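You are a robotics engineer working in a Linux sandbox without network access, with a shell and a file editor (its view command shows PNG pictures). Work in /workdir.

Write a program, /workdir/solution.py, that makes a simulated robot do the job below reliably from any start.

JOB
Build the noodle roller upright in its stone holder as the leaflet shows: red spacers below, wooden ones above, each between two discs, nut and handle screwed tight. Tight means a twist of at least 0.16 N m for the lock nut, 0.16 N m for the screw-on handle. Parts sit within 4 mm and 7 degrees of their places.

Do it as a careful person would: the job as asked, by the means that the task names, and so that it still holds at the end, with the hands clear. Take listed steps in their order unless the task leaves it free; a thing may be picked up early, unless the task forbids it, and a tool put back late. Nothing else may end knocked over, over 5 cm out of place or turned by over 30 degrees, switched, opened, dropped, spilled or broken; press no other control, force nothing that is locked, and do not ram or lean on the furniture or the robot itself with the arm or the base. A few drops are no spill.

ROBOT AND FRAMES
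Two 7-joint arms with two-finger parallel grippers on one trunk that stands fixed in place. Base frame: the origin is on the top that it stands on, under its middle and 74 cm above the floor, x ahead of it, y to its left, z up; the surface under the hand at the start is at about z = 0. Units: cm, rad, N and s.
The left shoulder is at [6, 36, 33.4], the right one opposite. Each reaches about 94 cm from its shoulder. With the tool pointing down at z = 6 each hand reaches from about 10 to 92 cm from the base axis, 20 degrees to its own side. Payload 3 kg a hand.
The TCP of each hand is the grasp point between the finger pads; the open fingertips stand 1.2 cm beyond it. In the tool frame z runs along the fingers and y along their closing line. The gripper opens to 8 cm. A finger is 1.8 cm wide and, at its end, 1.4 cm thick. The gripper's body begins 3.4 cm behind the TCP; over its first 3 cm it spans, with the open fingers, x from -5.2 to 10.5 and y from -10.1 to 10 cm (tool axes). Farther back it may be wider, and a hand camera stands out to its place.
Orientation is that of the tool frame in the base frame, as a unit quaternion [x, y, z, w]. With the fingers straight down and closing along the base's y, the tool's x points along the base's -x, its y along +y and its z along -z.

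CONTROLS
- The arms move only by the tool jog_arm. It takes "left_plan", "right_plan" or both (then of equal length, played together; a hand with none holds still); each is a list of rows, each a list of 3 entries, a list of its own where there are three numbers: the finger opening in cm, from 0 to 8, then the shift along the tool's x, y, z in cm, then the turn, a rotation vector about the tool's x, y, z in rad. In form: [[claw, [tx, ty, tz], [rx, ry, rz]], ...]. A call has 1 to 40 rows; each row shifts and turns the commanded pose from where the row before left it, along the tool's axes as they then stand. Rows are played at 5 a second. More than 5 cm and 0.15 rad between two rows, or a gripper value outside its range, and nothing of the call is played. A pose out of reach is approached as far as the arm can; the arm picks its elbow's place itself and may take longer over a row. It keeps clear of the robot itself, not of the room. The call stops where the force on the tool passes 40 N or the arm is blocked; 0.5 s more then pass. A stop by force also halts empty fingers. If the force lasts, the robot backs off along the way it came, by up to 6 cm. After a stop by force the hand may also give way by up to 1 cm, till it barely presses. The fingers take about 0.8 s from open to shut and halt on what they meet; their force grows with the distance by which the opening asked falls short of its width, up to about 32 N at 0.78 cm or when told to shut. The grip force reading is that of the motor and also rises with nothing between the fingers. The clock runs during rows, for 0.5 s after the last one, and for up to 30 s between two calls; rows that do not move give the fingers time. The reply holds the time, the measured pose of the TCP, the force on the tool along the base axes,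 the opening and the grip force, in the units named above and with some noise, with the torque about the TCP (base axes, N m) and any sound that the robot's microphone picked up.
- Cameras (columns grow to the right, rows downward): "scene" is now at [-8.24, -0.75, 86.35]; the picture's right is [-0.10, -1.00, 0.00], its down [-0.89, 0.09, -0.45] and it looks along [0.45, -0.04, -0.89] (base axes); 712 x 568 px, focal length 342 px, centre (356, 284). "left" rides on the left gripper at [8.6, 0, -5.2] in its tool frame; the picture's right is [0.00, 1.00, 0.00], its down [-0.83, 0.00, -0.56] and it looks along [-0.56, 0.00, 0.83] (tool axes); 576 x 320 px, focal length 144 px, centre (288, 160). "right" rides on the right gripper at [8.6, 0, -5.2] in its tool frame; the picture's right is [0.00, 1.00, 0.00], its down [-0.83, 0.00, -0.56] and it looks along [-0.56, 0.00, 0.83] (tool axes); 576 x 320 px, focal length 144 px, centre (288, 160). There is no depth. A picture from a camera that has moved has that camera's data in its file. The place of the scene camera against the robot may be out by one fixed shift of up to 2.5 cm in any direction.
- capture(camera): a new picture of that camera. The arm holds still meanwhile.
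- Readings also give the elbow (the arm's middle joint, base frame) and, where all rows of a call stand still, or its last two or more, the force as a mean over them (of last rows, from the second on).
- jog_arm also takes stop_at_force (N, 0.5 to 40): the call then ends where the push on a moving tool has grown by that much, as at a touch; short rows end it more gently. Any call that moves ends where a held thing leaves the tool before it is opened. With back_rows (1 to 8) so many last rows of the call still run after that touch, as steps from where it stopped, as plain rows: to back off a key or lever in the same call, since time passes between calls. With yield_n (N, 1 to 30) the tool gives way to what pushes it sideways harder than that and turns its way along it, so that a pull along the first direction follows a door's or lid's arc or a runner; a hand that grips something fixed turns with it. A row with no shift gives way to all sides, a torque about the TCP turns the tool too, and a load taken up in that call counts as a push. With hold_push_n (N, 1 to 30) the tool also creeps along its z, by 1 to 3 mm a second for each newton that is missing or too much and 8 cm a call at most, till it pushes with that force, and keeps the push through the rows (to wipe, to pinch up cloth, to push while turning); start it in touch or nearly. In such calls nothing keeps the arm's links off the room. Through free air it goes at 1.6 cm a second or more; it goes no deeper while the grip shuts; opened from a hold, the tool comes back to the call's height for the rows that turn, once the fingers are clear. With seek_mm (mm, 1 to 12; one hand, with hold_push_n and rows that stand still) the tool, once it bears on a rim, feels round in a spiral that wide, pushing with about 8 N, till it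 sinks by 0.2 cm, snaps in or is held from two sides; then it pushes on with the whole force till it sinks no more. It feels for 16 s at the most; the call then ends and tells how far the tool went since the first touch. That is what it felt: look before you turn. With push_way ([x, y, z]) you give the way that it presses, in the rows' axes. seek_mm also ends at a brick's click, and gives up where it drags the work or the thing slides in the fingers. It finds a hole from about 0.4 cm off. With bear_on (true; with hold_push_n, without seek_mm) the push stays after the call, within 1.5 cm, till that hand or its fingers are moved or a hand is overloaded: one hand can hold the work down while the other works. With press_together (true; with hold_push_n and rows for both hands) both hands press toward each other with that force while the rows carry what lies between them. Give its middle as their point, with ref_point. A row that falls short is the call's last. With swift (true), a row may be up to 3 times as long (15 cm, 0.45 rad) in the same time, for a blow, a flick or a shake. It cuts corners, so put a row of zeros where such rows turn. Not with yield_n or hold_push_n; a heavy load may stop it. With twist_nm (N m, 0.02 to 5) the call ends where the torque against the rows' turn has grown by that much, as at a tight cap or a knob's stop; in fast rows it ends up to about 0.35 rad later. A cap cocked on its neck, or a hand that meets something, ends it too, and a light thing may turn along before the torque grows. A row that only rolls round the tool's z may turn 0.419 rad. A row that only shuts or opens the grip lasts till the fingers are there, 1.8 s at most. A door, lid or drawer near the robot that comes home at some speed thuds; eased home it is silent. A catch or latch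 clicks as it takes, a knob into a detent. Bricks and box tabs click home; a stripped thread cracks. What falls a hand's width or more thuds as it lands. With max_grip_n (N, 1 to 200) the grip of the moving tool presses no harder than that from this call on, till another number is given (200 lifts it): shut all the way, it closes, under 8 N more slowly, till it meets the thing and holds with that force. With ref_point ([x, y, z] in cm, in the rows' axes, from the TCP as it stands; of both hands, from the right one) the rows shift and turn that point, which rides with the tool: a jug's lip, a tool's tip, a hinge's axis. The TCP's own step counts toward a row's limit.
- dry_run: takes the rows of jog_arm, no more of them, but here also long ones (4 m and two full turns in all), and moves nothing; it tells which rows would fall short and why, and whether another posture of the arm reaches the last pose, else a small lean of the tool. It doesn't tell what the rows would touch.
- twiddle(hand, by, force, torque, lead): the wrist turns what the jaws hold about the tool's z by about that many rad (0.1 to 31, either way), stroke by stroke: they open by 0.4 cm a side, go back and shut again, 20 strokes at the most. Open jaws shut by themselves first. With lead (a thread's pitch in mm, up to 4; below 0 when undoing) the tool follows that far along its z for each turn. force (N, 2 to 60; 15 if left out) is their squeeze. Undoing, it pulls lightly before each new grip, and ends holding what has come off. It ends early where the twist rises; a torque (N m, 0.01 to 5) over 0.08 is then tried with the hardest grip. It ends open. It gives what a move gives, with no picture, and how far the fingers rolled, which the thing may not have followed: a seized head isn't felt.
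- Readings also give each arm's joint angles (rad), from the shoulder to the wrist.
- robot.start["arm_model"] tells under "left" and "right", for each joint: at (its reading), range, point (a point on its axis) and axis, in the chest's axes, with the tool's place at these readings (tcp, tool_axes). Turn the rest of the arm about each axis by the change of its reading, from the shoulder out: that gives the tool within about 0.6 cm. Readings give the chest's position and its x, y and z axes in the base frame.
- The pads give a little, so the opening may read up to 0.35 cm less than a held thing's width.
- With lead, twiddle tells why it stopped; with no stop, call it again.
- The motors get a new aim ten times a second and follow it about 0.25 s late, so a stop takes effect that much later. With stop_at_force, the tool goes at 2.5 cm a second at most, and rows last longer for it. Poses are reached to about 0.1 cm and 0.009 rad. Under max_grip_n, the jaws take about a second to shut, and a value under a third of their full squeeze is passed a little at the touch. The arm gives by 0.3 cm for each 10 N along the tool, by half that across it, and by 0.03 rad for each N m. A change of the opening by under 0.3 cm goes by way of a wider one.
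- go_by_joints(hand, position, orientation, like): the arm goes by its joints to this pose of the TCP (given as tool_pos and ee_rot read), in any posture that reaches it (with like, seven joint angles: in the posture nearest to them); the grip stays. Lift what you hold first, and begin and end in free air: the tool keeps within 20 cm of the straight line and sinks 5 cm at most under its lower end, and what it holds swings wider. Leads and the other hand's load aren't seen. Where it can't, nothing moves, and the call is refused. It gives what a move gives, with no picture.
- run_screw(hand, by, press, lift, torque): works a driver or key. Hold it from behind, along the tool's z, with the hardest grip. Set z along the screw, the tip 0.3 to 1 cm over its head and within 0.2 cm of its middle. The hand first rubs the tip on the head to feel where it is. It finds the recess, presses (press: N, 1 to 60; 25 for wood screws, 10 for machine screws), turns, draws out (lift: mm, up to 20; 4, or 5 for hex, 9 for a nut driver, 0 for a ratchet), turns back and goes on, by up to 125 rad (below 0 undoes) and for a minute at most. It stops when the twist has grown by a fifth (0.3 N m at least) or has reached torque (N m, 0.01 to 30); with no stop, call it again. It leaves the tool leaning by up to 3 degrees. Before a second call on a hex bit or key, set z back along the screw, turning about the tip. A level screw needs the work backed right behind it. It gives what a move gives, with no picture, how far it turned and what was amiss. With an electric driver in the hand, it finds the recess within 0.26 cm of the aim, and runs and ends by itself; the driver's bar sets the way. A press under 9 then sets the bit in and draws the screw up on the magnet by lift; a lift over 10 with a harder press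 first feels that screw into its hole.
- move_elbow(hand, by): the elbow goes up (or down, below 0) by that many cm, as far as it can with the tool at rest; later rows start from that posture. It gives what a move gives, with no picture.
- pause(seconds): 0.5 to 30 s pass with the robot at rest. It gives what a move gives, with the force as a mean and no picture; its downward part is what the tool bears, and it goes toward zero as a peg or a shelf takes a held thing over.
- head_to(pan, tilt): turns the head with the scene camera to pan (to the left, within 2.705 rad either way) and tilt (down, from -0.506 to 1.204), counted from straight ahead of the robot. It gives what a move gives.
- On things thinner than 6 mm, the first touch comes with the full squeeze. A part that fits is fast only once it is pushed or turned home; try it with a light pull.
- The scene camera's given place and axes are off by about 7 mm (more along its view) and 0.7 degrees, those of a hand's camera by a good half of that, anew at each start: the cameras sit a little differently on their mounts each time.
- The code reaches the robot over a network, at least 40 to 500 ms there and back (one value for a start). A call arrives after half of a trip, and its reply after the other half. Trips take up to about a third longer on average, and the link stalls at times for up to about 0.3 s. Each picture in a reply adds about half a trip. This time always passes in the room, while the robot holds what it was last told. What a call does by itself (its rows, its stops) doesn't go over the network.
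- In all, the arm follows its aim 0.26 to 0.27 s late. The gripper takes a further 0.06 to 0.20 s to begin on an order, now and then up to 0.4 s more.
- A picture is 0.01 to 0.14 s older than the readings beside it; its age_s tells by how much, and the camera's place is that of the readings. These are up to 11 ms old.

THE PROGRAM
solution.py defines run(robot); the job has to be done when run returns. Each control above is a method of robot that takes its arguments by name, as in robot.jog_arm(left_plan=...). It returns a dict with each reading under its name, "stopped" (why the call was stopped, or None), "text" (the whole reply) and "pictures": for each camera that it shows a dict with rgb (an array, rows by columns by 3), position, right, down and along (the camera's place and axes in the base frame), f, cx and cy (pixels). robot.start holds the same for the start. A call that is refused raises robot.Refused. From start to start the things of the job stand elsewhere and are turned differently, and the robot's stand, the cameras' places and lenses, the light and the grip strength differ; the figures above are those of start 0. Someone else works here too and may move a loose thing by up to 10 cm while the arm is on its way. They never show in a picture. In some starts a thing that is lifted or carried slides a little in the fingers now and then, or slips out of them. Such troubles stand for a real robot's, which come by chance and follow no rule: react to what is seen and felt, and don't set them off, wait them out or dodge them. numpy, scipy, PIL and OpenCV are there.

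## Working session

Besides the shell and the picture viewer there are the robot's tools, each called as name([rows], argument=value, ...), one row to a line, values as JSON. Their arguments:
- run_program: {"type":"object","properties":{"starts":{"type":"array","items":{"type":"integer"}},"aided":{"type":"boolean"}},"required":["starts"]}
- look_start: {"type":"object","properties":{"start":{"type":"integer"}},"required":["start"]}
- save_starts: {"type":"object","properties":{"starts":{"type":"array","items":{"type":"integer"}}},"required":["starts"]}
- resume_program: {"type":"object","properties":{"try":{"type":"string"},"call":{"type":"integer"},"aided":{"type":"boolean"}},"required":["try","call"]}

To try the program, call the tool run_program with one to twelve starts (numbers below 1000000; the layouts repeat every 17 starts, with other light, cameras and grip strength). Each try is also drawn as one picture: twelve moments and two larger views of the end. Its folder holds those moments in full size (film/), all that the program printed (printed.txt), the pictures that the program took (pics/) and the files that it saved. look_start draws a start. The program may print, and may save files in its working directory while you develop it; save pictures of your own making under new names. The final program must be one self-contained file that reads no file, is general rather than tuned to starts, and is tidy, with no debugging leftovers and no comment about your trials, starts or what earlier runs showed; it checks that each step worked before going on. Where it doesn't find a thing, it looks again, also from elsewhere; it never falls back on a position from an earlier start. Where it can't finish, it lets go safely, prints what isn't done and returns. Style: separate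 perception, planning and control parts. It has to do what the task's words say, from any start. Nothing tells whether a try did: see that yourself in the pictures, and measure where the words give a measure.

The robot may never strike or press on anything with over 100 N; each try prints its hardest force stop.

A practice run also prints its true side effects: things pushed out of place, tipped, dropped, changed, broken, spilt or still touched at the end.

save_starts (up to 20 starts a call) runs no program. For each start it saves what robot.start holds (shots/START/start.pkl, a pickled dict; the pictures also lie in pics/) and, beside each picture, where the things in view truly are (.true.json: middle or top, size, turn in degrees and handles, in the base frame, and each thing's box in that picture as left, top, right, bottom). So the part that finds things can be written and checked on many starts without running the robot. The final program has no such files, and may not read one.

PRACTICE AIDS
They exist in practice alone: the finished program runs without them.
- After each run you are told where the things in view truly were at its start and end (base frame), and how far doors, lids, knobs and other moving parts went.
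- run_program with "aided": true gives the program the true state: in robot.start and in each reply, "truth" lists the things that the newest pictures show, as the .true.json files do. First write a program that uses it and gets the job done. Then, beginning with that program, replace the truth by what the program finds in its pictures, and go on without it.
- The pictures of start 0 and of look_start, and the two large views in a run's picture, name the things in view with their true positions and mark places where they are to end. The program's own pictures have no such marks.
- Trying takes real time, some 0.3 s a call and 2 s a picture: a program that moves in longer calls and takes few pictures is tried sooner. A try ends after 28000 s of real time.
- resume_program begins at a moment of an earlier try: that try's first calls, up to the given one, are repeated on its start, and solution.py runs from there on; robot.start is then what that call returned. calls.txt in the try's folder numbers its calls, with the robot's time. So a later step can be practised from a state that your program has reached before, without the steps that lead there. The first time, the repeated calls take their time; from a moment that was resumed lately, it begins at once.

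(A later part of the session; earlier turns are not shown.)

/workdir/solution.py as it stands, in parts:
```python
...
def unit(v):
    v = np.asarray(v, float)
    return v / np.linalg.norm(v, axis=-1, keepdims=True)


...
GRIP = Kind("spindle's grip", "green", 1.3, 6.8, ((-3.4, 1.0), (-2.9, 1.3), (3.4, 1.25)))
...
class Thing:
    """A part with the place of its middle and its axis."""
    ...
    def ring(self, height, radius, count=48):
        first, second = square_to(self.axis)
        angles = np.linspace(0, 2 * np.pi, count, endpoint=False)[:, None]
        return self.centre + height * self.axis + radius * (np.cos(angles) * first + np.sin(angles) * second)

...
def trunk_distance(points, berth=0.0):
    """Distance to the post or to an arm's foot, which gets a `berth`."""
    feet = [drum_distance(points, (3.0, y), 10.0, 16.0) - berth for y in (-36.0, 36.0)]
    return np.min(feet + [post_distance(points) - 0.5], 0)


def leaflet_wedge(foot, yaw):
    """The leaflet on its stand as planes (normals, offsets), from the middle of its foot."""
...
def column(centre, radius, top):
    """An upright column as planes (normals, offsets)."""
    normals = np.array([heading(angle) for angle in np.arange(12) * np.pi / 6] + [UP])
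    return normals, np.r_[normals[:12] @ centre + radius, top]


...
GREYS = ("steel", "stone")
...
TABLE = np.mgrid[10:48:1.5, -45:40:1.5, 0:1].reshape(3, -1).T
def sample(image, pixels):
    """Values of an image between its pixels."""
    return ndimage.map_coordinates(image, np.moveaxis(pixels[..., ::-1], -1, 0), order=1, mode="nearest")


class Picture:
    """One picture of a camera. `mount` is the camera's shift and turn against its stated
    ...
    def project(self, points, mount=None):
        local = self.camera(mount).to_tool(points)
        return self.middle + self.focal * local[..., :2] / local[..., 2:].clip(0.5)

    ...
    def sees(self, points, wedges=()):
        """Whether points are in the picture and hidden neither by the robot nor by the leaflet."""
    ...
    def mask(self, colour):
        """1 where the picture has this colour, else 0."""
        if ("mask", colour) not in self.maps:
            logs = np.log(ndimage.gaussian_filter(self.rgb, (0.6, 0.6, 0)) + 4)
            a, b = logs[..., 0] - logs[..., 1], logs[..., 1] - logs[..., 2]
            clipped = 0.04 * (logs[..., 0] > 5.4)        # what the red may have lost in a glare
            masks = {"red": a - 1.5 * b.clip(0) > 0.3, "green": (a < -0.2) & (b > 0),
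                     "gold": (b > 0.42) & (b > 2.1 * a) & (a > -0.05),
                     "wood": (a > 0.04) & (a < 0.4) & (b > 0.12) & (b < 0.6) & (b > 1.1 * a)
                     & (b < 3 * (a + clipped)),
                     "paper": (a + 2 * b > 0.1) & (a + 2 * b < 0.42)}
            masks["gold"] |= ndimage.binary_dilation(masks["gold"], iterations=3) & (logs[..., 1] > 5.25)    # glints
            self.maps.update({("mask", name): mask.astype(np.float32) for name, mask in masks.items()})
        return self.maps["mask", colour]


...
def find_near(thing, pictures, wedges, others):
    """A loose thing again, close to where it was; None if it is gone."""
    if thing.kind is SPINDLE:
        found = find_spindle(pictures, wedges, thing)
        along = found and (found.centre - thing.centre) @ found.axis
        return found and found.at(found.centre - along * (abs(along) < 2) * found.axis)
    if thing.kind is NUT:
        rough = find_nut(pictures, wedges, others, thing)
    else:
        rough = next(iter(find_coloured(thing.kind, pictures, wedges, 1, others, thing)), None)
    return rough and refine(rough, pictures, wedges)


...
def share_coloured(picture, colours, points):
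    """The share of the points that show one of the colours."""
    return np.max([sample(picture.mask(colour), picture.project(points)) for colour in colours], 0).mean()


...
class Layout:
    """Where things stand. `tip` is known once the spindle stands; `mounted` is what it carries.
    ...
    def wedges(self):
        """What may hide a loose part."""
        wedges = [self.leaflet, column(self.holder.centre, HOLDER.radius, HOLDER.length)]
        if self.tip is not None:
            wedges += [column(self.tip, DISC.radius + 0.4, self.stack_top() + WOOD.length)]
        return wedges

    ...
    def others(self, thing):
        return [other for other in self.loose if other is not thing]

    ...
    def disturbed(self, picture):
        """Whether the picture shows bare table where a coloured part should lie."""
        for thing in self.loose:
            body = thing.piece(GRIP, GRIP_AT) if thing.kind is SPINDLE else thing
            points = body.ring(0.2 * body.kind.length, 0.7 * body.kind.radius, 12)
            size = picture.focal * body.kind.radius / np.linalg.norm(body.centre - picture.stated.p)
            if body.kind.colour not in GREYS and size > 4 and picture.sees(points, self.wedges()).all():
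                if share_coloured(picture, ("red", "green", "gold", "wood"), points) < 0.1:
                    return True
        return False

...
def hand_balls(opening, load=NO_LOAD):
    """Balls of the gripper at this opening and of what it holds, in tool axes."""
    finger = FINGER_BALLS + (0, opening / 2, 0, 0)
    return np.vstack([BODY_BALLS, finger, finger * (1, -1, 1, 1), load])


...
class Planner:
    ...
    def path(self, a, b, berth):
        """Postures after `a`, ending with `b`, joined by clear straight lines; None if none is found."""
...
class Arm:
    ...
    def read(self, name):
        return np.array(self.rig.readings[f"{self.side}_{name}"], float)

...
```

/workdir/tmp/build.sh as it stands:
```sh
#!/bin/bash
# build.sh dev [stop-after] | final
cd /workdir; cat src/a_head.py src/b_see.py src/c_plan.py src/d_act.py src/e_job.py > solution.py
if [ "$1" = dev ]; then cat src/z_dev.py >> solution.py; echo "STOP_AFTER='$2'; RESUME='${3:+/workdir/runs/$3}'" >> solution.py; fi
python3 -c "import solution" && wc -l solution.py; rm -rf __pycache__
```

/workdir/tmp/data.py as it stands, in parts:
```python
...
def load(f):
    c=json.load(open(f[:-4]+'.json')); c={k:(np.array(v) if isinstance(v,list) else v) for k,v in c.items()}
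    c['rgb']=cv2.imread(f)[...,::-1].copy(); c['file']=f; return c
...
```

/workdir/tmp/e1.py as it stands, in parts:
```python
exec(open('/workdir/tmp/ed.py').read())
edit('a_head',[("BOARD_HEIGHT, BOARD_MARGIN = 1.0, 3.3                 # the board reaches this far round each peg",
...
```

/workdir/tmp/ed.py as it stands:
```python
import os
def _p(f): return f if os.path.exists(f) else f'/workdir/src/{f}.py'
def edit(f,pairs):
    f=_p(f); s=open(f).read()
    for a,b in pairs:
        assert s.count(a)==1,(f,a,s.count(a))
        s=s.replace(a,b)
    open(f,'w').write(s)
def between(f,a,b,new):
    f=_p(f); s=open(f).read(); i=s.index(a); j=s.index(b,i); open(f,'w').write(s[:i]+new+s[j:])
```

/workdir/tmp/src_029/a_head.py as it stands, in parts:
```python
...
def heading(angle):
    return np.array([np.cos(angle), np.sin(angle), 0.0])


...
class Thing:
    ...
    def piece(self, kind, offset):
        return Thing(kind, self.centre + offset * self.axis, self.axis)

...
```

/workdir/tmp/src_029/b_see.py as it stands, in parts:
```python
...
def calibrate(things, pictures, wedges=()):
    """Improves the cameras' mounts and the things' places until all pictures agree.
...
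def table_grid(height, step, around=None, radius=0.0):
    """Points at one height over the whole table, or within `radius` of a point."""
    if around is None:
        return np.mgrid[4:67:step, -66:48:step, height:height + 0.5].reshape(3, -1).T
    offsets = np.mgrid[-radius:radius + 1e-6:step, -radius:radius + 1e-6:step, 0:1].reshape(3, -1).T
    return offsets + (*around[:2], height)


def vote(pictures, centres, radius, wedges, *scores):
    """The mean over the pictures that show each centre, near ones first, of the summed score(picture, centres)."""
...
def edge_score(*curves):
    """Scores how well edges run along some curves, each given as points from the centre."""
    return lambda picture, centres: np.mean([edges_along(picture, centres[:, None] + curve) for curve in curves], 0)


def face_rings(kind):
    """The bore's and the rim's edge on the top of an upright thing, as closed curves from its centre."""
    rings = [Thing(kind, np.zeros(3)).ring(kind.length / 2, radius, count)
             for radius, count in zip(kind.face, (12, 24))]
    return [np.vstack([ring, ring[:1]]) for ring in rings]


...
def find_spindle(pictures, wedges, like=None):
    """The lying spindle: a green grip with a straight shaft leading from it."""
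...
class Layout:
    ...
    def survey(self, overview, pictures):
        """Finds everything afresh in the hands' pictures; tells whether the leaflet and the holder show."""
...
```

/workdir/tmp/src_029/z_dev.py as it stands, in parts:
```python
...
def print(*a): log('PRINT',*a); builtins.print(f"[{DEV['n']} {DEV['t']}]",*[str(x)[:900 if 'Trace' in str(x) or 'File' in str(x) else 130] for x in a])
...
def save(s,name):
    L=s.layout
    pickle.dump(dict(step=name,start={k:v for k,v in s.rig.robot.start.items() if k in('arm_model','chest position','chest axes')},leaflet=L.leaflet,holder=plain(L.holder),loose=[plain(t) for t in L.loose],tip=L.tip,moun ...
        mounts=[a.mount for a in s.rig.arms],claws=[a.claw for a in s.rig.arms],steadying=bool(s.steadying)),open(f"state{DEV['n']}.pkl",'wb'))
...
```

View /workdir/tmp/odd031.png

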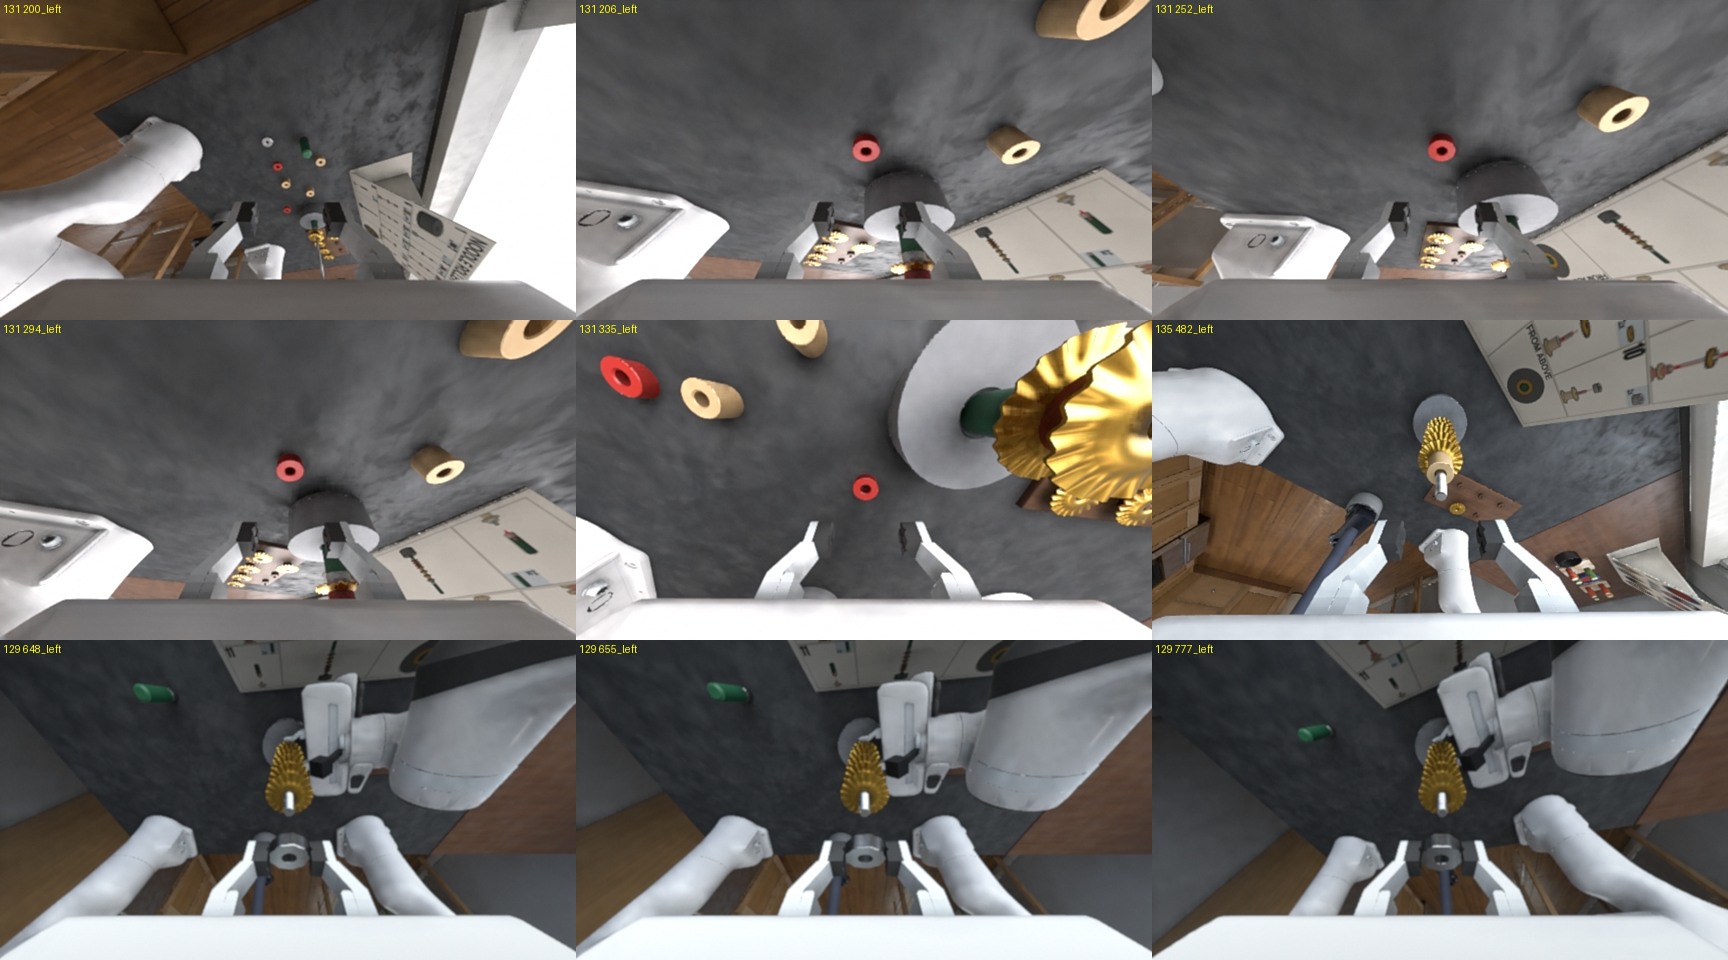

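```bash
cd /workdir; cat > tmp/fa.py <<'E'
import sys,json,numpy as np
sys.path.insert(0,'/workdir'); sys.dont_write_bytecode=True
import solution as S
from PIL import Image
def pic(run,n,w=4.8):
    c=json.load(open(f'/workdir/runs/{run}/pics/{n}.json')); c['rgb']=np.array(Image.open(f'/workdir/runs/{run}/pics/{n}.png').convert('RGB'))
    r,d,a=(np.array(c[k]) for k in('right','down','along'))
    R=np.array([r,d,a]).T@np.linalg.inv(np.array([[0,1,0],[-.83,0,-.56],[-.56,0,.83]]).T); p=np.array(c['position'])-R@S.CAMERA
    h=S.hand_balls(w); return S.Picture(c,np.zeros(6),[h[:,:3]@R.T+p,h[:,3]])
if __name__=='__main__':
    T=lambda k,*c:S.Thing(k,np.array(c,float))
    loose=[T(S.DISC,*c,2.2) for c in[(32.9,-24.8),(33.7,-33),(34.5,-41.2),(35.3,-49.3),(41.2,-28.1)]]+[T(S.RED,27.1,-3.1,.62),T(S.RED,31.9,19,.62)]+[T(S.WOOD,*c,1.25) for c in[(32.2,11.8),(38.9,4.8),(45.4,17.1)]]+[T(S.HANDLE,42.5,24.7,4)]
    L=S.Layout(S.leaflet_wedge(np.array([55.,-10,0]),0.),T(S.HOLDER,36.5,-8.5,2.5),loose,np.array([36.5,-8.5,27.4]),[S.DISC,S.RED,S.DISC])
    for n in('206_left','252_left','294_left','335_left'):
        P=pic('031_start131',n); f=S.find_near(loose[5],[P],L.wedges(),L.others(loose[5]))
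        print(n,'near',f and f.centre.round(2),'disturbed',L.disturbed(P))
        for b in loose:
            pts=b.ring(.2*b.kind.length,.7*b.kind.radius,12); size=P.focal*b.kind.radius/np.linalg.norm(b.centre-P.stated.p)
            if size>4 and P.sees(pts,L.wedges()).all():
                px=P.project(pts).round().astype(int); rgb=P.rgb[px[:,1],px[:,0]]
                print('   ',b.kind.name,b.centre,'size %.1f'%size,'share %.2f'%S.share_coloured(P,("red","green","gold","wood"),pts),'dip %.0f'%np.degrees(np.arcsin(S.unit(P.stated.p-b.centre)[2])),'rgb',np.median(rgb,0).round(),'px',px.mean(0).round())
E
python3 tmp/fa.py
```

```text
206_left near [27.35 -3.08  0.62] disturbed True
    disc [ 32.9 -24.8   2.2] size 11.3 share 0.49 dip 18 rgb [237. 218. 178.] px [258. 238.]
    disc [ 41.2 -28.1   2.2] size 9.5 share 0.00 dip 15 rgb [255. 255. 240.] px [286. 249.]
    red spacer [27.1  -3.1   0.62] size 13.5 share 1.00 dip 52 rgb [205. 105. 101.] px [287. 148.]
    wooden spacer [38.9   4.8   1.25] size 10.2 share 0.85 dip 34 rgb [104.  84.  61.] px [440. 146.]
252_left near [27.37 -3.12  0.62] disturbed True
    disc [ 32.9 -24.8   2.2] size 11.3 share 0.58 dip 18 rgb [224. 195. 146.] px [287. 240.]
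    disc [ 33.7 -33.    2.2] size 9.1 share 0.55 dip 14 rgb [226. 190. 142.] px [282. 252.]
    disc [ 34.5 -41.2   2.2] size 7.6 share 0.63 dip 12 rgb [211. 178. 134.] px [278. 260.]
    disc [ 35.3 -49.3   2.2] size 6.6 share 0.70 dip 10 rgb [240. 212. 164.] px [274. 266.]
    disc [ 41.2 -28.1   2.2] size 9.6 share 0.01 dip 15 rgb [255. 255. 239.] px [319. 248.]
    red spacer [27.1  -3.1   0.62] size 13.5 share 1.00 dip 52 rgb [198.  81.  77.] px [287. 148.]
    wooden spacer [38.9   4.8   1.25] size 11.2 share 0.71 dip 38 rgb [108.  87.  62.] px [465. 108.]
294_left near [27.35 -3.07  0.62] disturbed True
    disc [ 32.9 -24.8   2.2] size 11.3 share 0.51 dip 18 rgb [236. 218. 168.] px [258. 239.]
    disc [ 33.7 -33.    2.2] size 9.2 share 0.57 dip 14 rgb [223. 192. 151.] px [248. 250.]
    disc [ 41.2 -28.1   2.2] size 9.6 share 0.00 dip 15 rgb [255. 255. 241.] px [286. 250.]
    red spacer [27.1  -3.1   0.62] size 13.5 share 1.00 dip 52 rgb [213. 108. 105.] px [287. 148.]
    wooden spacer [38.9   4.8   1.25] size 10.2 share 0.77 dip 34 rgb [104.  84.  60.] px [440. 146.]
335_left near [27.25 -3.29  0.62] disturbed False
    red spacer [27.1  -3.1   0.62] size 12.3 share 1.00 dip 62 rgb [210.  67.  60.] px [287. 168.]
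    red spacer [31.9  19.    0.62] size 8.1 share 1.00 dip 35 rgb [234.  72.  64.] px [42. 58.]
    wooden spacer [32.2  11.8   1.25] size 10.5 share 1.00 dip 46 rgb [254. 224. 167.] px [126.  78.]
```

```bash
cd /workdir; cat > tmp/fa2.py <<'E'
import sys,json,glob,pickle,numpy as np
sys.path.insert(0,'/workdir'); sys.dont_write_bytecode=True
import solution as S
from PIL import Image
from multiprocessing import Pool
K={'fluted disc':S.DISC,'short spacer':S.RED,'long spacer':S.WOOD,'screw-on handle':S.HANDLE}
def one(run):
    looks=pickle.load(open(run+'/looks.pkl','rb')); lay=pickle.load(open(run+'/layout.pkl','rb')); out=[]; tab=[]
    fs=sorted([f for f in glob.glob(run+'/pics/*.png') if 'scene' not in f and not f.split('/')[-1].startswith('000')],key=lambda p:int(p.split('/')[-1].split('_')[0]))
    for lk,f in zip(looks,fs):
        if lk['side'] not in f: break
        c=json.load(open(f[:-4]+'.json')); c['rgb']=np.array(Image.open(f).convert('RGB')); P=S.Picture(c,lk['mount'],lk['balls'])
        W=[lay['leaflet'],S.column(lay['holder'],5.6,5),S.column(lay['holder'],3,25)]
        glare=(np.log(S.ndimage.gaussian_filter(P.rgb[...,1],.6)+4)>5.25).astype(float)
        T=S.TABLE[P.sees(S.TABLE,W)&(S.trunk_distance(S.TABLE)>4)]
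        if len(T)>50: tab.append(S.sample(glare,P.project(T)).mean())
        for t in lk['truth']:
            if t['name'] in K and t['centre'][2]<4.2 and t['tilt']<5:
                b=S.Thing(K[t['name']],np.array(t['centre'],float)); pts=b.ring(.2*b.kind.length,.7*b.kind.radius,12)
                if P.focal*b.kind.radius/np.linalg.norm(b.centre-P.stated.p)>4 and P.sees(pts,W).all():
                    m=np.max([S.sample(P.mask(k),P.project(pts)) for k in("red","green","gold","wood")],0)
                    out.append((m.mean(),np.maximum(m,S.sample(glare,P.project(pts))).mean(),np.degrees(np.arcsin(S.unit(P.stated.p-b.centre)[2])),b.kind.name,f[14:]))
    return out,tab
with Pool(6) as p: R=p.map(one,sorted(glob.glob('/workdir/runs/029_start*')))
O=[o for r in R for o in r[0]]; T=np.array([t for r in R for t in r[1]])
print(len(O),'sightings; glare share of the table: median %.3f p99 %.3f max %.3f'%(np.median(T),np.percentile(T,99),T.max()))
for o in sorted(O)[:14]: print('%.2f %.2f dip %2.0f'%o[:3],*o[3:])
print('with glare:'); 
for o in sorted(O,key=lambda o:o[1])[:8]: print('%.2f %.2f dip %2.0f'%o[:3],*o[3:])
E
time timeout 300 python3 tmp/fa2.py; for s in 030_start116 030_start121 030_start123 031_start127 031_start132; do echo $s; ls runs/$s/pics/*.png | xargs -n1 basename | sed 's/.png//;s/_left/L/;s/_right/R/;s/_scene/S/' | tr '\n' ' ' | grep -oE "([0-9]+[LR] ){2}[0-9]+S" | tr '\n' ';'; echo; done
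```

```text
5137 sightings; glare share of the table: median 0.002 p99 0.093 max 0.193
0.00 1.00 dip 81 wooden spacer 029_start109/pics/081_left.png
0.35 0.76 dip 56 wooden spacer 029_start2/pics/019_left.png
0.37 0.72 dip 44 wooden spacer 029_start2/pics/019_left.png
0.39 0.81 dip 37 red spacer 029_start2/pics/051_left.png
0.40 0.96 dip 82 wooden spacer 029_start109/pics/023_left.png
0.45 0.53 dip 23 disc 029_start10/pics/022_left.png
0.48 0.90 dip 33 red spacer 029_start2/pics/109_left.png
0.48 0.89 dip 39 wooden spacer 029_start8/pics/175_right.png
0.48 0.98 dip 54 wooden spacer 029_start109/pics/111_left.png
0.49 0.92 dip 29 red spacer 029_start109/pics/111_left.png
0.49 0.81 dip 44 wooden spacer 029_start2/pics/213_left.png
0.49 0.87 dip 55 disc 029_start100/pics/219_right.png
0.50 0.91 dip 34 red spacer 029_start2/pics/051_left.png
0.50 0.67 dip 26 disc 029_start10/pics/022_left.png
with glare:
0.50 0.50 dip 25 disc 029_start10/pics/017_left.png
0.50 0.50 dip 45 wooden spacer 029_start108/pics/267_left.png
0.52 0.52 dip 22 wooden spacer 029_start13/pics/039_right.png
0.45 0.53 dip 23 disc 029_start10/pics/022_left.png
0.57 0.57 dip 31 red spacer 029_start13/pics/036_right.png
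0.58 0.58 dip 15 disc 029_start10/pics/281_left.png
0.64 0.64 dip 33 disc 029_start10/pics/017_left.png
0.66 0.66 dip 17 handle 029_start103/pics/722_left.png
030_start116
000L 000R 000S;045L 055L 064S;310L 317L 326S;
030_start121
000L 000R 000S;040L 048L 066S;540L 546L 551S;
030_start123
000L 000R 000S;043L 050L 056S;091L 097L 112S;
031_start127
000L 000R 000S;192L 199L 210S;241L 247L 252S;345L 349L 357S;585R 590R 603S;804L 810L 822S;
031_start132
000L 000R 000S;040L 047L 053S;081L 087L 102S;201L 208L 213S;
real	0m22.942s
user	0m38.353s
sys	0m5.431s
```

```bash
cd /workdir; python3 - <<'E'
import sys; sys.path.insert(0,'tmp'); sys.dont_write_bytecode=True
from fa import *
from PIL import ImageDraw
grip=lambda x,y,a:(x-9.75*np.cos(np.radians(a)),y-9.75*np.sin(np.radians(a)),1.3)
sp=lambda x,y,a:[grip(x,y,a),(x,y,1),grip(x,y,a+180)]
L=[('030_start116','055_left',sp(16,6.9,-178)),('030_start123','097_left',sp(14.6,6,-167)),('031_start132','087_left',sp(16.2,6.6,-170)),
('030_start121','546_left',[(23.3,14.2,.6),(51.5,15.8,4)]),('031_start127','247_left',[(39.7,2.7,.6),(33.1,10.5,.6),(47.2,1,.6),(27.3,-1.3,1.3),(45.8,7,1.3),(46.2,13.9,1.3)]),
('031_start132','208_left',[(21.1,-15.7,.6),(33.4,-4.5,.6),(45.4,1.1,.6),(27.1,-11.5,1.3),(43,-6.7,1.3),(52.5,3.3,1.3),(27.3,12.5,.6),(44.8,7.2,4)])]
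M=Image.new('RGB',(3*576,2*320))
for i,(r,n,pts) in enumerate(L):
    P=pic(r,n); im=Image.open(f'runs/{r}/pics/{n}.png').convert('RGB'); D=ImageDraw.Draw(im); D.text((3,3),f'{r} {n}',fill='yellow')
    for u,v in P.project(np.array(pts,float)): D.ellipse((u-4,v-4,u+4,v+4),outline='cyan')
    M.paste(im,(i%3*576,i//3*320))
M.save('tmp/moved031.png')
E
```

```text
(no output)
```

View /workdir/tmp/moved031.png

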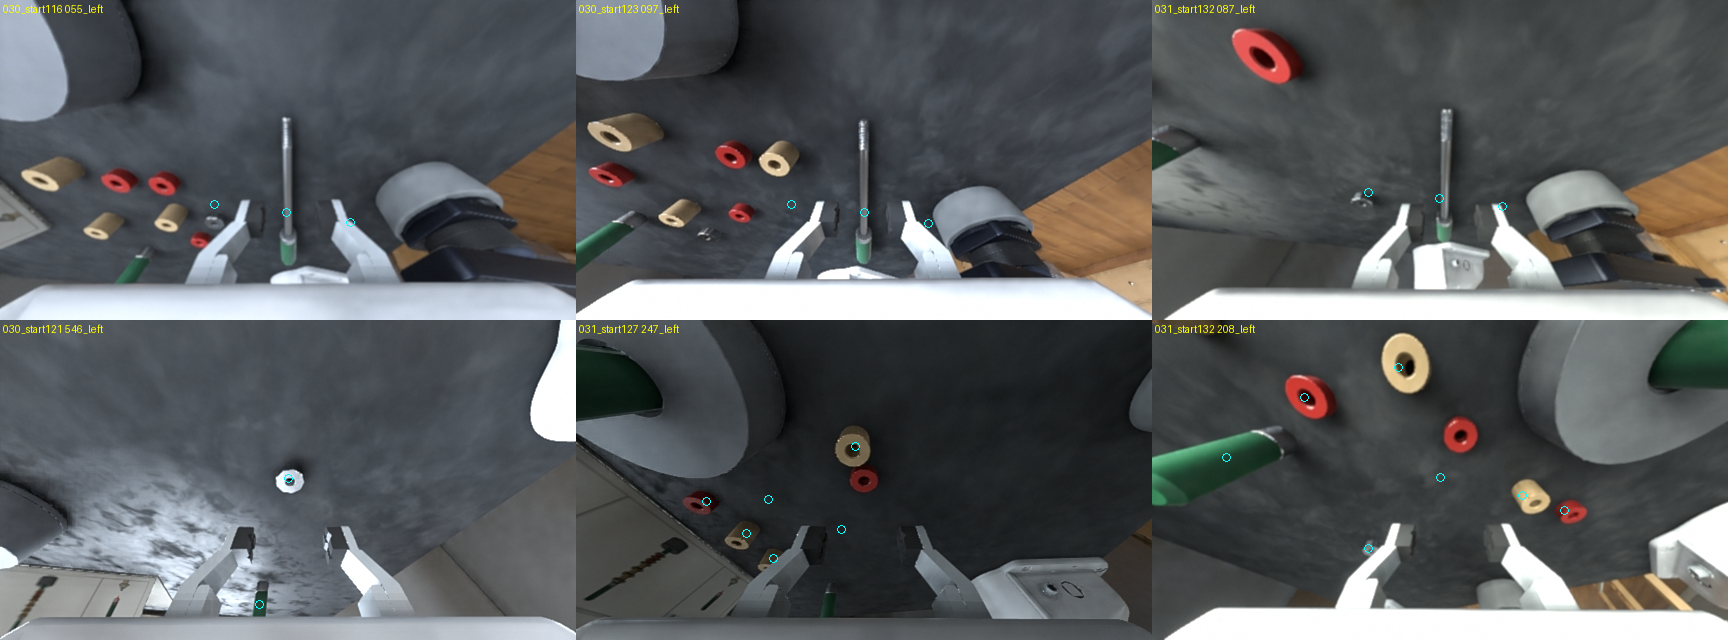

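```bash
cd /workdir; cat > tmp/fa3.py <<'E'
import sys; sys.path.insert(0,'/workdir/tmp'); sys.dont_write_bytecode=True
from fa import *
from PIL import ImageDraw
T=lambda k,*c:S.Thing(k,np.array(c,float))
def spin(x,y,a): return S.Thing(S.SPINDLE,np.array([x,y,.86]),S.unit(S.heading(np.radians(a+90))+S.SPINDLE_SLOPE*S.UP))
def parts(R,W,n,h): return [T(S.RED,*c,.62) for c in R]+[T(S.WOOD,*c,1.25) for c in W]+[T(S.NUT,*n,.55),T(S.HANDLE,*h,4)]
C=[('030_start116','055_left',(36.5,-8.5),[spin(16,6.9,-178)]+parts([(31.8,5.7),(28.7,18.7),(36.9,6.5)],[(31.7,11.9),(42.7,6.3),(42,16.5)],(26.1,12.4),(39.3,26.6))),
('030_start123','050_left',(36.5,-8.5),[spin(14.6,6,-167)]+parts([(31.3,3.5),(30.6,14.6),(44.6,13)],[(26.5,1.3),(39.8,4.3),(38.1,17.2)],(35.9,24.3),(46.1,23.9))),
('031_start132','047_left',(36.5,-18.5),[spin(16.2,6.6,-170)]+parts([(21.1,-15.7),(33.4,-4.5),(45.4,1.1)],[(27.1,-11.5),(43,-6.7),(52.5,3.3)],(27.3,12.5),(44.8,7.2))),
('030_start121','546_left',(36.5,-18.5),parts([],[],(23.3,14.2),(51.5,15.8)))]
M=Image.new('RGB',(2*576,2*320))
for i,(r,n,h,loose) in enumerate(C):
    P=pic(r,n,3.5 if i<3 else 4.8); L=S.Layout(S.leaflet_wedge(np.array([58.,-10,0]),0.),T(S.HOLDER,*h,2.5),loose)
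    f=S.find_near(loose[0],[P],L.wedges(),loose[1:]); print(r,n,'moved',f and (f.centre-loose[0].centre).round(2),'disturbed',L.disturbed(P))
    im=Image.open(f'runs/{r}/pics/{n}.png').convert('RGB'); D=ImageDraw.Draw(im); D.text((3,3),f'{r} {n}',fill='yellow')
    for t in loose:
        b=t.piece(S.GRIP,S.GRIP_AT) if t.kind is S.SPINDLE else t
        pts=b.ring(.2*b.kind.length,.7*b.kind.radius,12); size=P.focal*b.kind.radius/np.linalg.norm(b.centre-P.stated.p)
        u,v=P.project(b.centre); D.ellipse((u-3,v-3,u+3,v+3),outline='cyan')
        if size>4 and P.sees(pts,L.wedges()).all():
            px=P.project(pts).round().astype(int); print('    ',b.kind.name,'size %.1f share %.2f'%(size,S.share_coloured(P,("red","green","gold","wood"),pts)),np.median(P.rgb[px[:,1],px[:,0]],0).round())
    if loose[0].kind is S.NUT:
        g=S.table_grid(.55,.3,loose[0].centre,3.); print('    nut vote',S.vote([P],g,1.42,[],S.edge_score(*S.face_rings(S.NUT)),S.glint_score).max(),S.vote([P],g,1.42,[],S.edge_score(*S.face_rings(S.NUT))).max(),S.vote([P],g,1.42,[],S.glint_score).max())
    M.paste(im,(i%2*576,i//2*320))
M.save('tmp/moved031.png')
E
python3 tmp/fa3.py
```

```text
030_start116 055_left moved [-0.55  2.82  0.  ] disturbed False
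     spindle's grip size 6.2 share 0.17 [62. 65. 66.]
     red spacer size 8.5 share 1.00 [205.  68.  62.]
     red spacer size 6.1 share 1.00 [178.  58.  53.]
     red spacer size 7.4 share 1.00 [190.  68.  62.]
     wooden spacer size 7.2 share 1.00 [159. 130.  96.]
     wooden spacer size 6.6 share 1.00 [129. 104.  77.]
     wooden spacer size 5.5 share 1.00 [153. 126.  90.]
     lock nut size 7.6 share 0.00 [108. 107. 105.]
     handle size 4.4 share 0.11 [147. 142. 137.]
030_start123 050_left moved [-1.07  3.11  0.  ] disturbed False
     spindle's grip size 6.2 share 0.32 [62. 64. 65.]
     red spacer size 9.5 share 1.00 [175.  52.  46.]
     red spacer size 6.9 share 1.00 [182.  56.  50.]
     red spacer size 5.8 share 1.00 [175.  66.  60.]
     wooden spacer size 11.5 share 1.00 [201. 172. 130.]
     wooden spacer size 7.7 share 1.00 [92. 74. 52.]
     wooden spacer size 5.9 share 1.00 [142. 115.  83.]
     lock nut size 5.2 share 0.01 [51. 46. 43.]
031_start132 047_left moved [-1.39  2.33  0.  ] disturbed False
     spindle's grip size 6.2 share 0.12 [59. 60. 62.]
     red spacer size 11.3 share 1.00 [240.  93.  90.]
     lock nut size 7.7 share 0.00 [120. 117. 118.]
030_start121 546_left moved [0.03 0.06 0.  ] disturbed False
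     lock nut size 13.0 share 0.00 [231. 226. 223.]
    nut vote 1.0702959562280998 0.7710814496158593 0.4624716286520356
```

View /workdir/tmp/moved031.png

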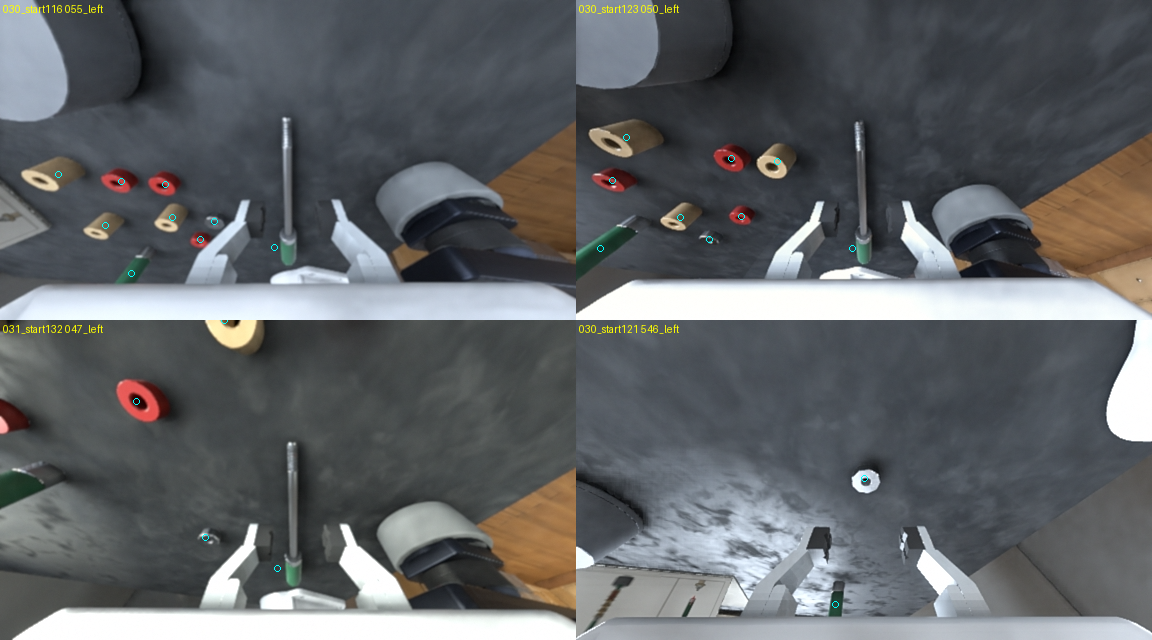

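```bash
cd /workdir; cat > tmp/fa4.py <<'E'
import sys,glob; sys.path.insert(0,'/workdir/tmp'); sys.dont_write_bytecode=True
from fa import *
from multiprocessing import Pool
def one(a):
    r,n=a; out=[]
    names=sorted(f.split('/')[-1][:-4] for f in glob.glob(f'/workdir/runs/{r}/pics/*.png'))
    k=names.index(n); sc=max(i for i in range(k) if 'scene' in names[i])
    mounts={'left':np.zeros(6),'right':np.zeros(6)}
    def P(m,w):
        p=pic(r,m,w); p.mount=mounts[m.split('_')[1]]; return p
    c=json.load(open(f'/workdir/runs/{r}/pics/{names[sc]}.json')); c['rgb']=np.array(Image.open(f'/workdir/runs/{r}/pics/{names[sc]}.png').convert('RGB'))
    ov=S.Picture(c,np.zeros(6),[np.array([[0,0,-50.]]),np.ones(1)])
    L=S.Layout(); L.survey(ov,[P(m,8) for m in names[sc+1:sc+3]]); pics=[P(m,8) for m in names[sc+3:k-1]]
    L.survey(ov,pics); S.calibrate([t for t in L.loose if t.upright and t.kind in(S.DISC,S.RED,S.WOOD)]+[L.holder],pics,[L.leaflet]); L.survey(ov,pics)
    p=P(n,3.5); sp=L.parts(S.SPINDLE)[0]; f=S.find_near(sp,[p],L.wedges(),L.others(sp)); raw=S.find_spindle([p],L.wedges(),sp)
    out.append(f'{r} {n} spindle {sp.centre.round(2)} {sp.axis.round(2)} moved {f and (f.centre-sp.centre).round(2)} raw {raw and (raw.centre-sp.centre).round(2)} disturbed {L.disturbed(p)}')
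    for t in L.loose:
        b=t.piece(S.GRIP,S.GRIP_AT) if t.kind is S.SPINDLE else t
        pts=b.ring(.2*b.kind.length,.7*b.kind.radius,12); size=p.focal*b.kind.radius/np.linalg.norm(b.centre-p.stated.p)
        if size>4 and p.sees(pts,L.wedges()).all() and b.kind is not S.NUT:
            px=p.project(pts).round().astype(int); s=S.share_coloured(p,("red","green","gold","wood"),pts)
            if s<.6: out.append(f'     {b.kind.name} size {size:.1f} share {s:.2f} rgb {np.median(p.rgb[px[:,1],px[:,0]],0).round()} px {px.mean(0).round()}')
    return '\n'.join(out)
with Pool(3) as p: print('\n'.join(p.map(one,[('030_start116','055_left'),('030_start123','050_left'),('031_start132','047_left')])))
E
time timeout 300 python3 tmp/fa4.py
```

```text
030_start116 055_left spindle [15.82  6.76  0.86] [ 0.24 -0.97 -0.04] moved [ 0.27  0.07 -0.05] raw [ 0.02  1.1  -0.  ] disturbed True
     spindle's grip size 6.2 share 0.35 rgb [106. 122. 107.] px [289. 242.]
     handle size 4.4 share 0.08 rgb [147. 142. 137.] px [123. 285.]
030_start123 050_left spindle [14.53  5.81  0.86] [ 0.41 -0.91 -0.04] moved [-0.61  2.22  0.  ] raw [-0.61  2.22  0.  ] disturbed False
     spindle's grip size 6.2 share 0.50 rgb [ 90. 110.  97.] px [287. 243.]
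031_start132 047_left spindle [16.3   6.36  0.86] [ 0.35 -0.94 -0.04] moved [-0.96  2.93  0.  ] raw [-0.96  2.93  0.  ] disturbed False
     spindle's grip size 6.3 share 0.47 rgb [ 86. 121.  98.] px [292. 244.]
real	0m55.411s
user	1m45.506s
sys	0m2.880s
```

```bash
cd /workdir; cp solution.py tmp/solution_031.py; cp -r src tmp/src_031; python3 - <<'E'
exec(open('/workdir/tmp/ed.py').read())
edit('b_see',[('''                     "paper": (a + 2 * b > 0.1) & (a + 2 * b < 0.42)}
            masks["gold"] |= ndimage.binary_dilation(masks["gold"], iterations=3) & (logs[..., 1] > 5.25)    # glints
''','''                     "paper": (a + 2 * b > 0.1) & (a + 2 * b < 0.42), "glare": logs[..., 1] > 5.25}
            masks["gold"] |= ndimage.binary_dilation(masks["gold"], iterations=3) & masks["glare"]
'''),
('''    """A loose thing again, close to where it was; None if it is gone."""
''','''    """A loose thing again, close to where it was; None if it is gone. The spindle is seen
    nearly end on, so a shift along it counts only when it is large."""
'''),
('''along * (abs(along) < 2) * found.axis)''','''along * (abs(along) < GRIP.length / 2) * found.axis)'''),
('''        """Whether the picture shows bare table where a coloured part should lie."""
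''','''        """Whether the picture shows bare table where a coloured part should lie in plain view."""
'''),
('''            if body.kind.colour not in GREYS and size > 4 and picture.sees(points, self.wedges()).all():
                if share_coloured(picture, ("red", "green", "gold", "wood"), points) < 0.1:
''','''            from_above = unit(picture.stated.p - body.centre)[2] > 0.35
            if body.kind.colour not in GREYS and size > 4 and from_above and picture.sees(points, self.wedges()).all():
                if share_coloured(picture, ("red", "green", "gold", "wood", "glare"), points) < 0.1:
''')])
E
tmp/build.sh final; awk 'length>120' solution.py; diff tmp/solution_031.py solution.py; python3 tmp/fa.py | grep near; timeout 300 python3 tmp/fa4.py | grep start; python3 - <<'E'
# real moves must still raise the alarm
import sys; sys.path.insert(0,'/workdir/tmp'); sys.dont_write_bytecode=True
from fa import *
T=lambda k,*c:S.Thing(k,np.array(c,float))
for r,n,t,h in(('031_start132','208_left',T(S.RED,33.4,-4.5,.62),-18.5),('031_start127','247_left',T(S.RED,39.7,2.7,.62),-8.5),('030_start121','546_left',T(S.HANDLE,51.5,15.8,4),-18.5)):
    print(r,S.Layout(S.leaflet_wedge(np.array([58.,-10,0]),0.),T(S.HOLDER,36.5,h,2.5),[t]).disturbed(pic(r,n)))
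E
```

```text
2073 solution.py
337,338c337,338
<                      "paper": (a + 2 * b > 0.1) & (a + 2 * b < 0.42)}
<             masks["gold"] |= ndimage.binary_dilation(masks["gold"], iterations=3) & (logs[..., 1] > 5.25)    # glints
---
>                      "paper": (a + 2 * b > 0.1) & (a + 2 * b < 0.42), "glare": logs[..., 1] > 5.25}
>             masks["gold"] |= ndimage.binary_dilation(masks["gold"], iterations=3) & masks["glare"]
721c721,722
<     """A loose thing again, close to where it was; None if it is gone."""
---
>     """A loose thing again, close to where it was; None if it is gone. The spindle is seen
>     nearly end on, so a shift along it counts only when it is large."""
725c726
<         return found and found.at(found.centre - along * (abs(along) < 2) * found.axis)
---
>         return found and found.at(found.centre - along * (abs(along) < GRIP.length / 2) * found.axis)
808c809
<         """Whether the picture shows bare table where a coloured part should lie."""
---
>         """Whether the picture shows bare table where a coloured part should lie in plain view."""
813,814c814,816
<             if body.kind.colour not in GREYS and size > 4 and picture.sees(points, self.wedges()).all():
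<                 if share_coloured(picture, ("red", "green", "gold", "wood"), points) < 0.1:
---
>             from_above = unit(picture.stated.p - body.centre)[2] > 0.35
>             if body.kind.colour not in GREYS and size > 4 and from_above and picture.sees(points, self.wedges()).all():
>                 if share_coloured(picture, ("red", "green", "gold", "wood", "glare"), points) < 0.1:
206_left near [27.35 -3.08  0.62] disturbed False
252_left near [27.37 -3.12  0.62] disturbed False
294_left near [27.35 -3.07  0.62] disturbed False
335_left near [27.25 -3.29  0.62] disturbed False
030_start116 055_left spindle [15.82  6.76  0.86] [ 0.24 -0.97 -0.04] moved [ 0.27  0.07 -0.05] raw [ 0.02  1.1  -0.  ] disturbed False
030_start123 050_left spindle [14.53  5.81  0.86] [ 0.41 -0.91 -0.04] moved [ 0.31  0.14 -0.1 ] raw [-0.61  2.22  0.  ] disturbed False
031_start132 047_left spindle [16.3   6.36  0.86] [ 0.35 -0.94 -0.04] moved [ 0.1   0.04 -0.14] raw [-0.96  2.93  0.  ] disturbed False
031_start132 True
031_start127 True
030_start121 False
```

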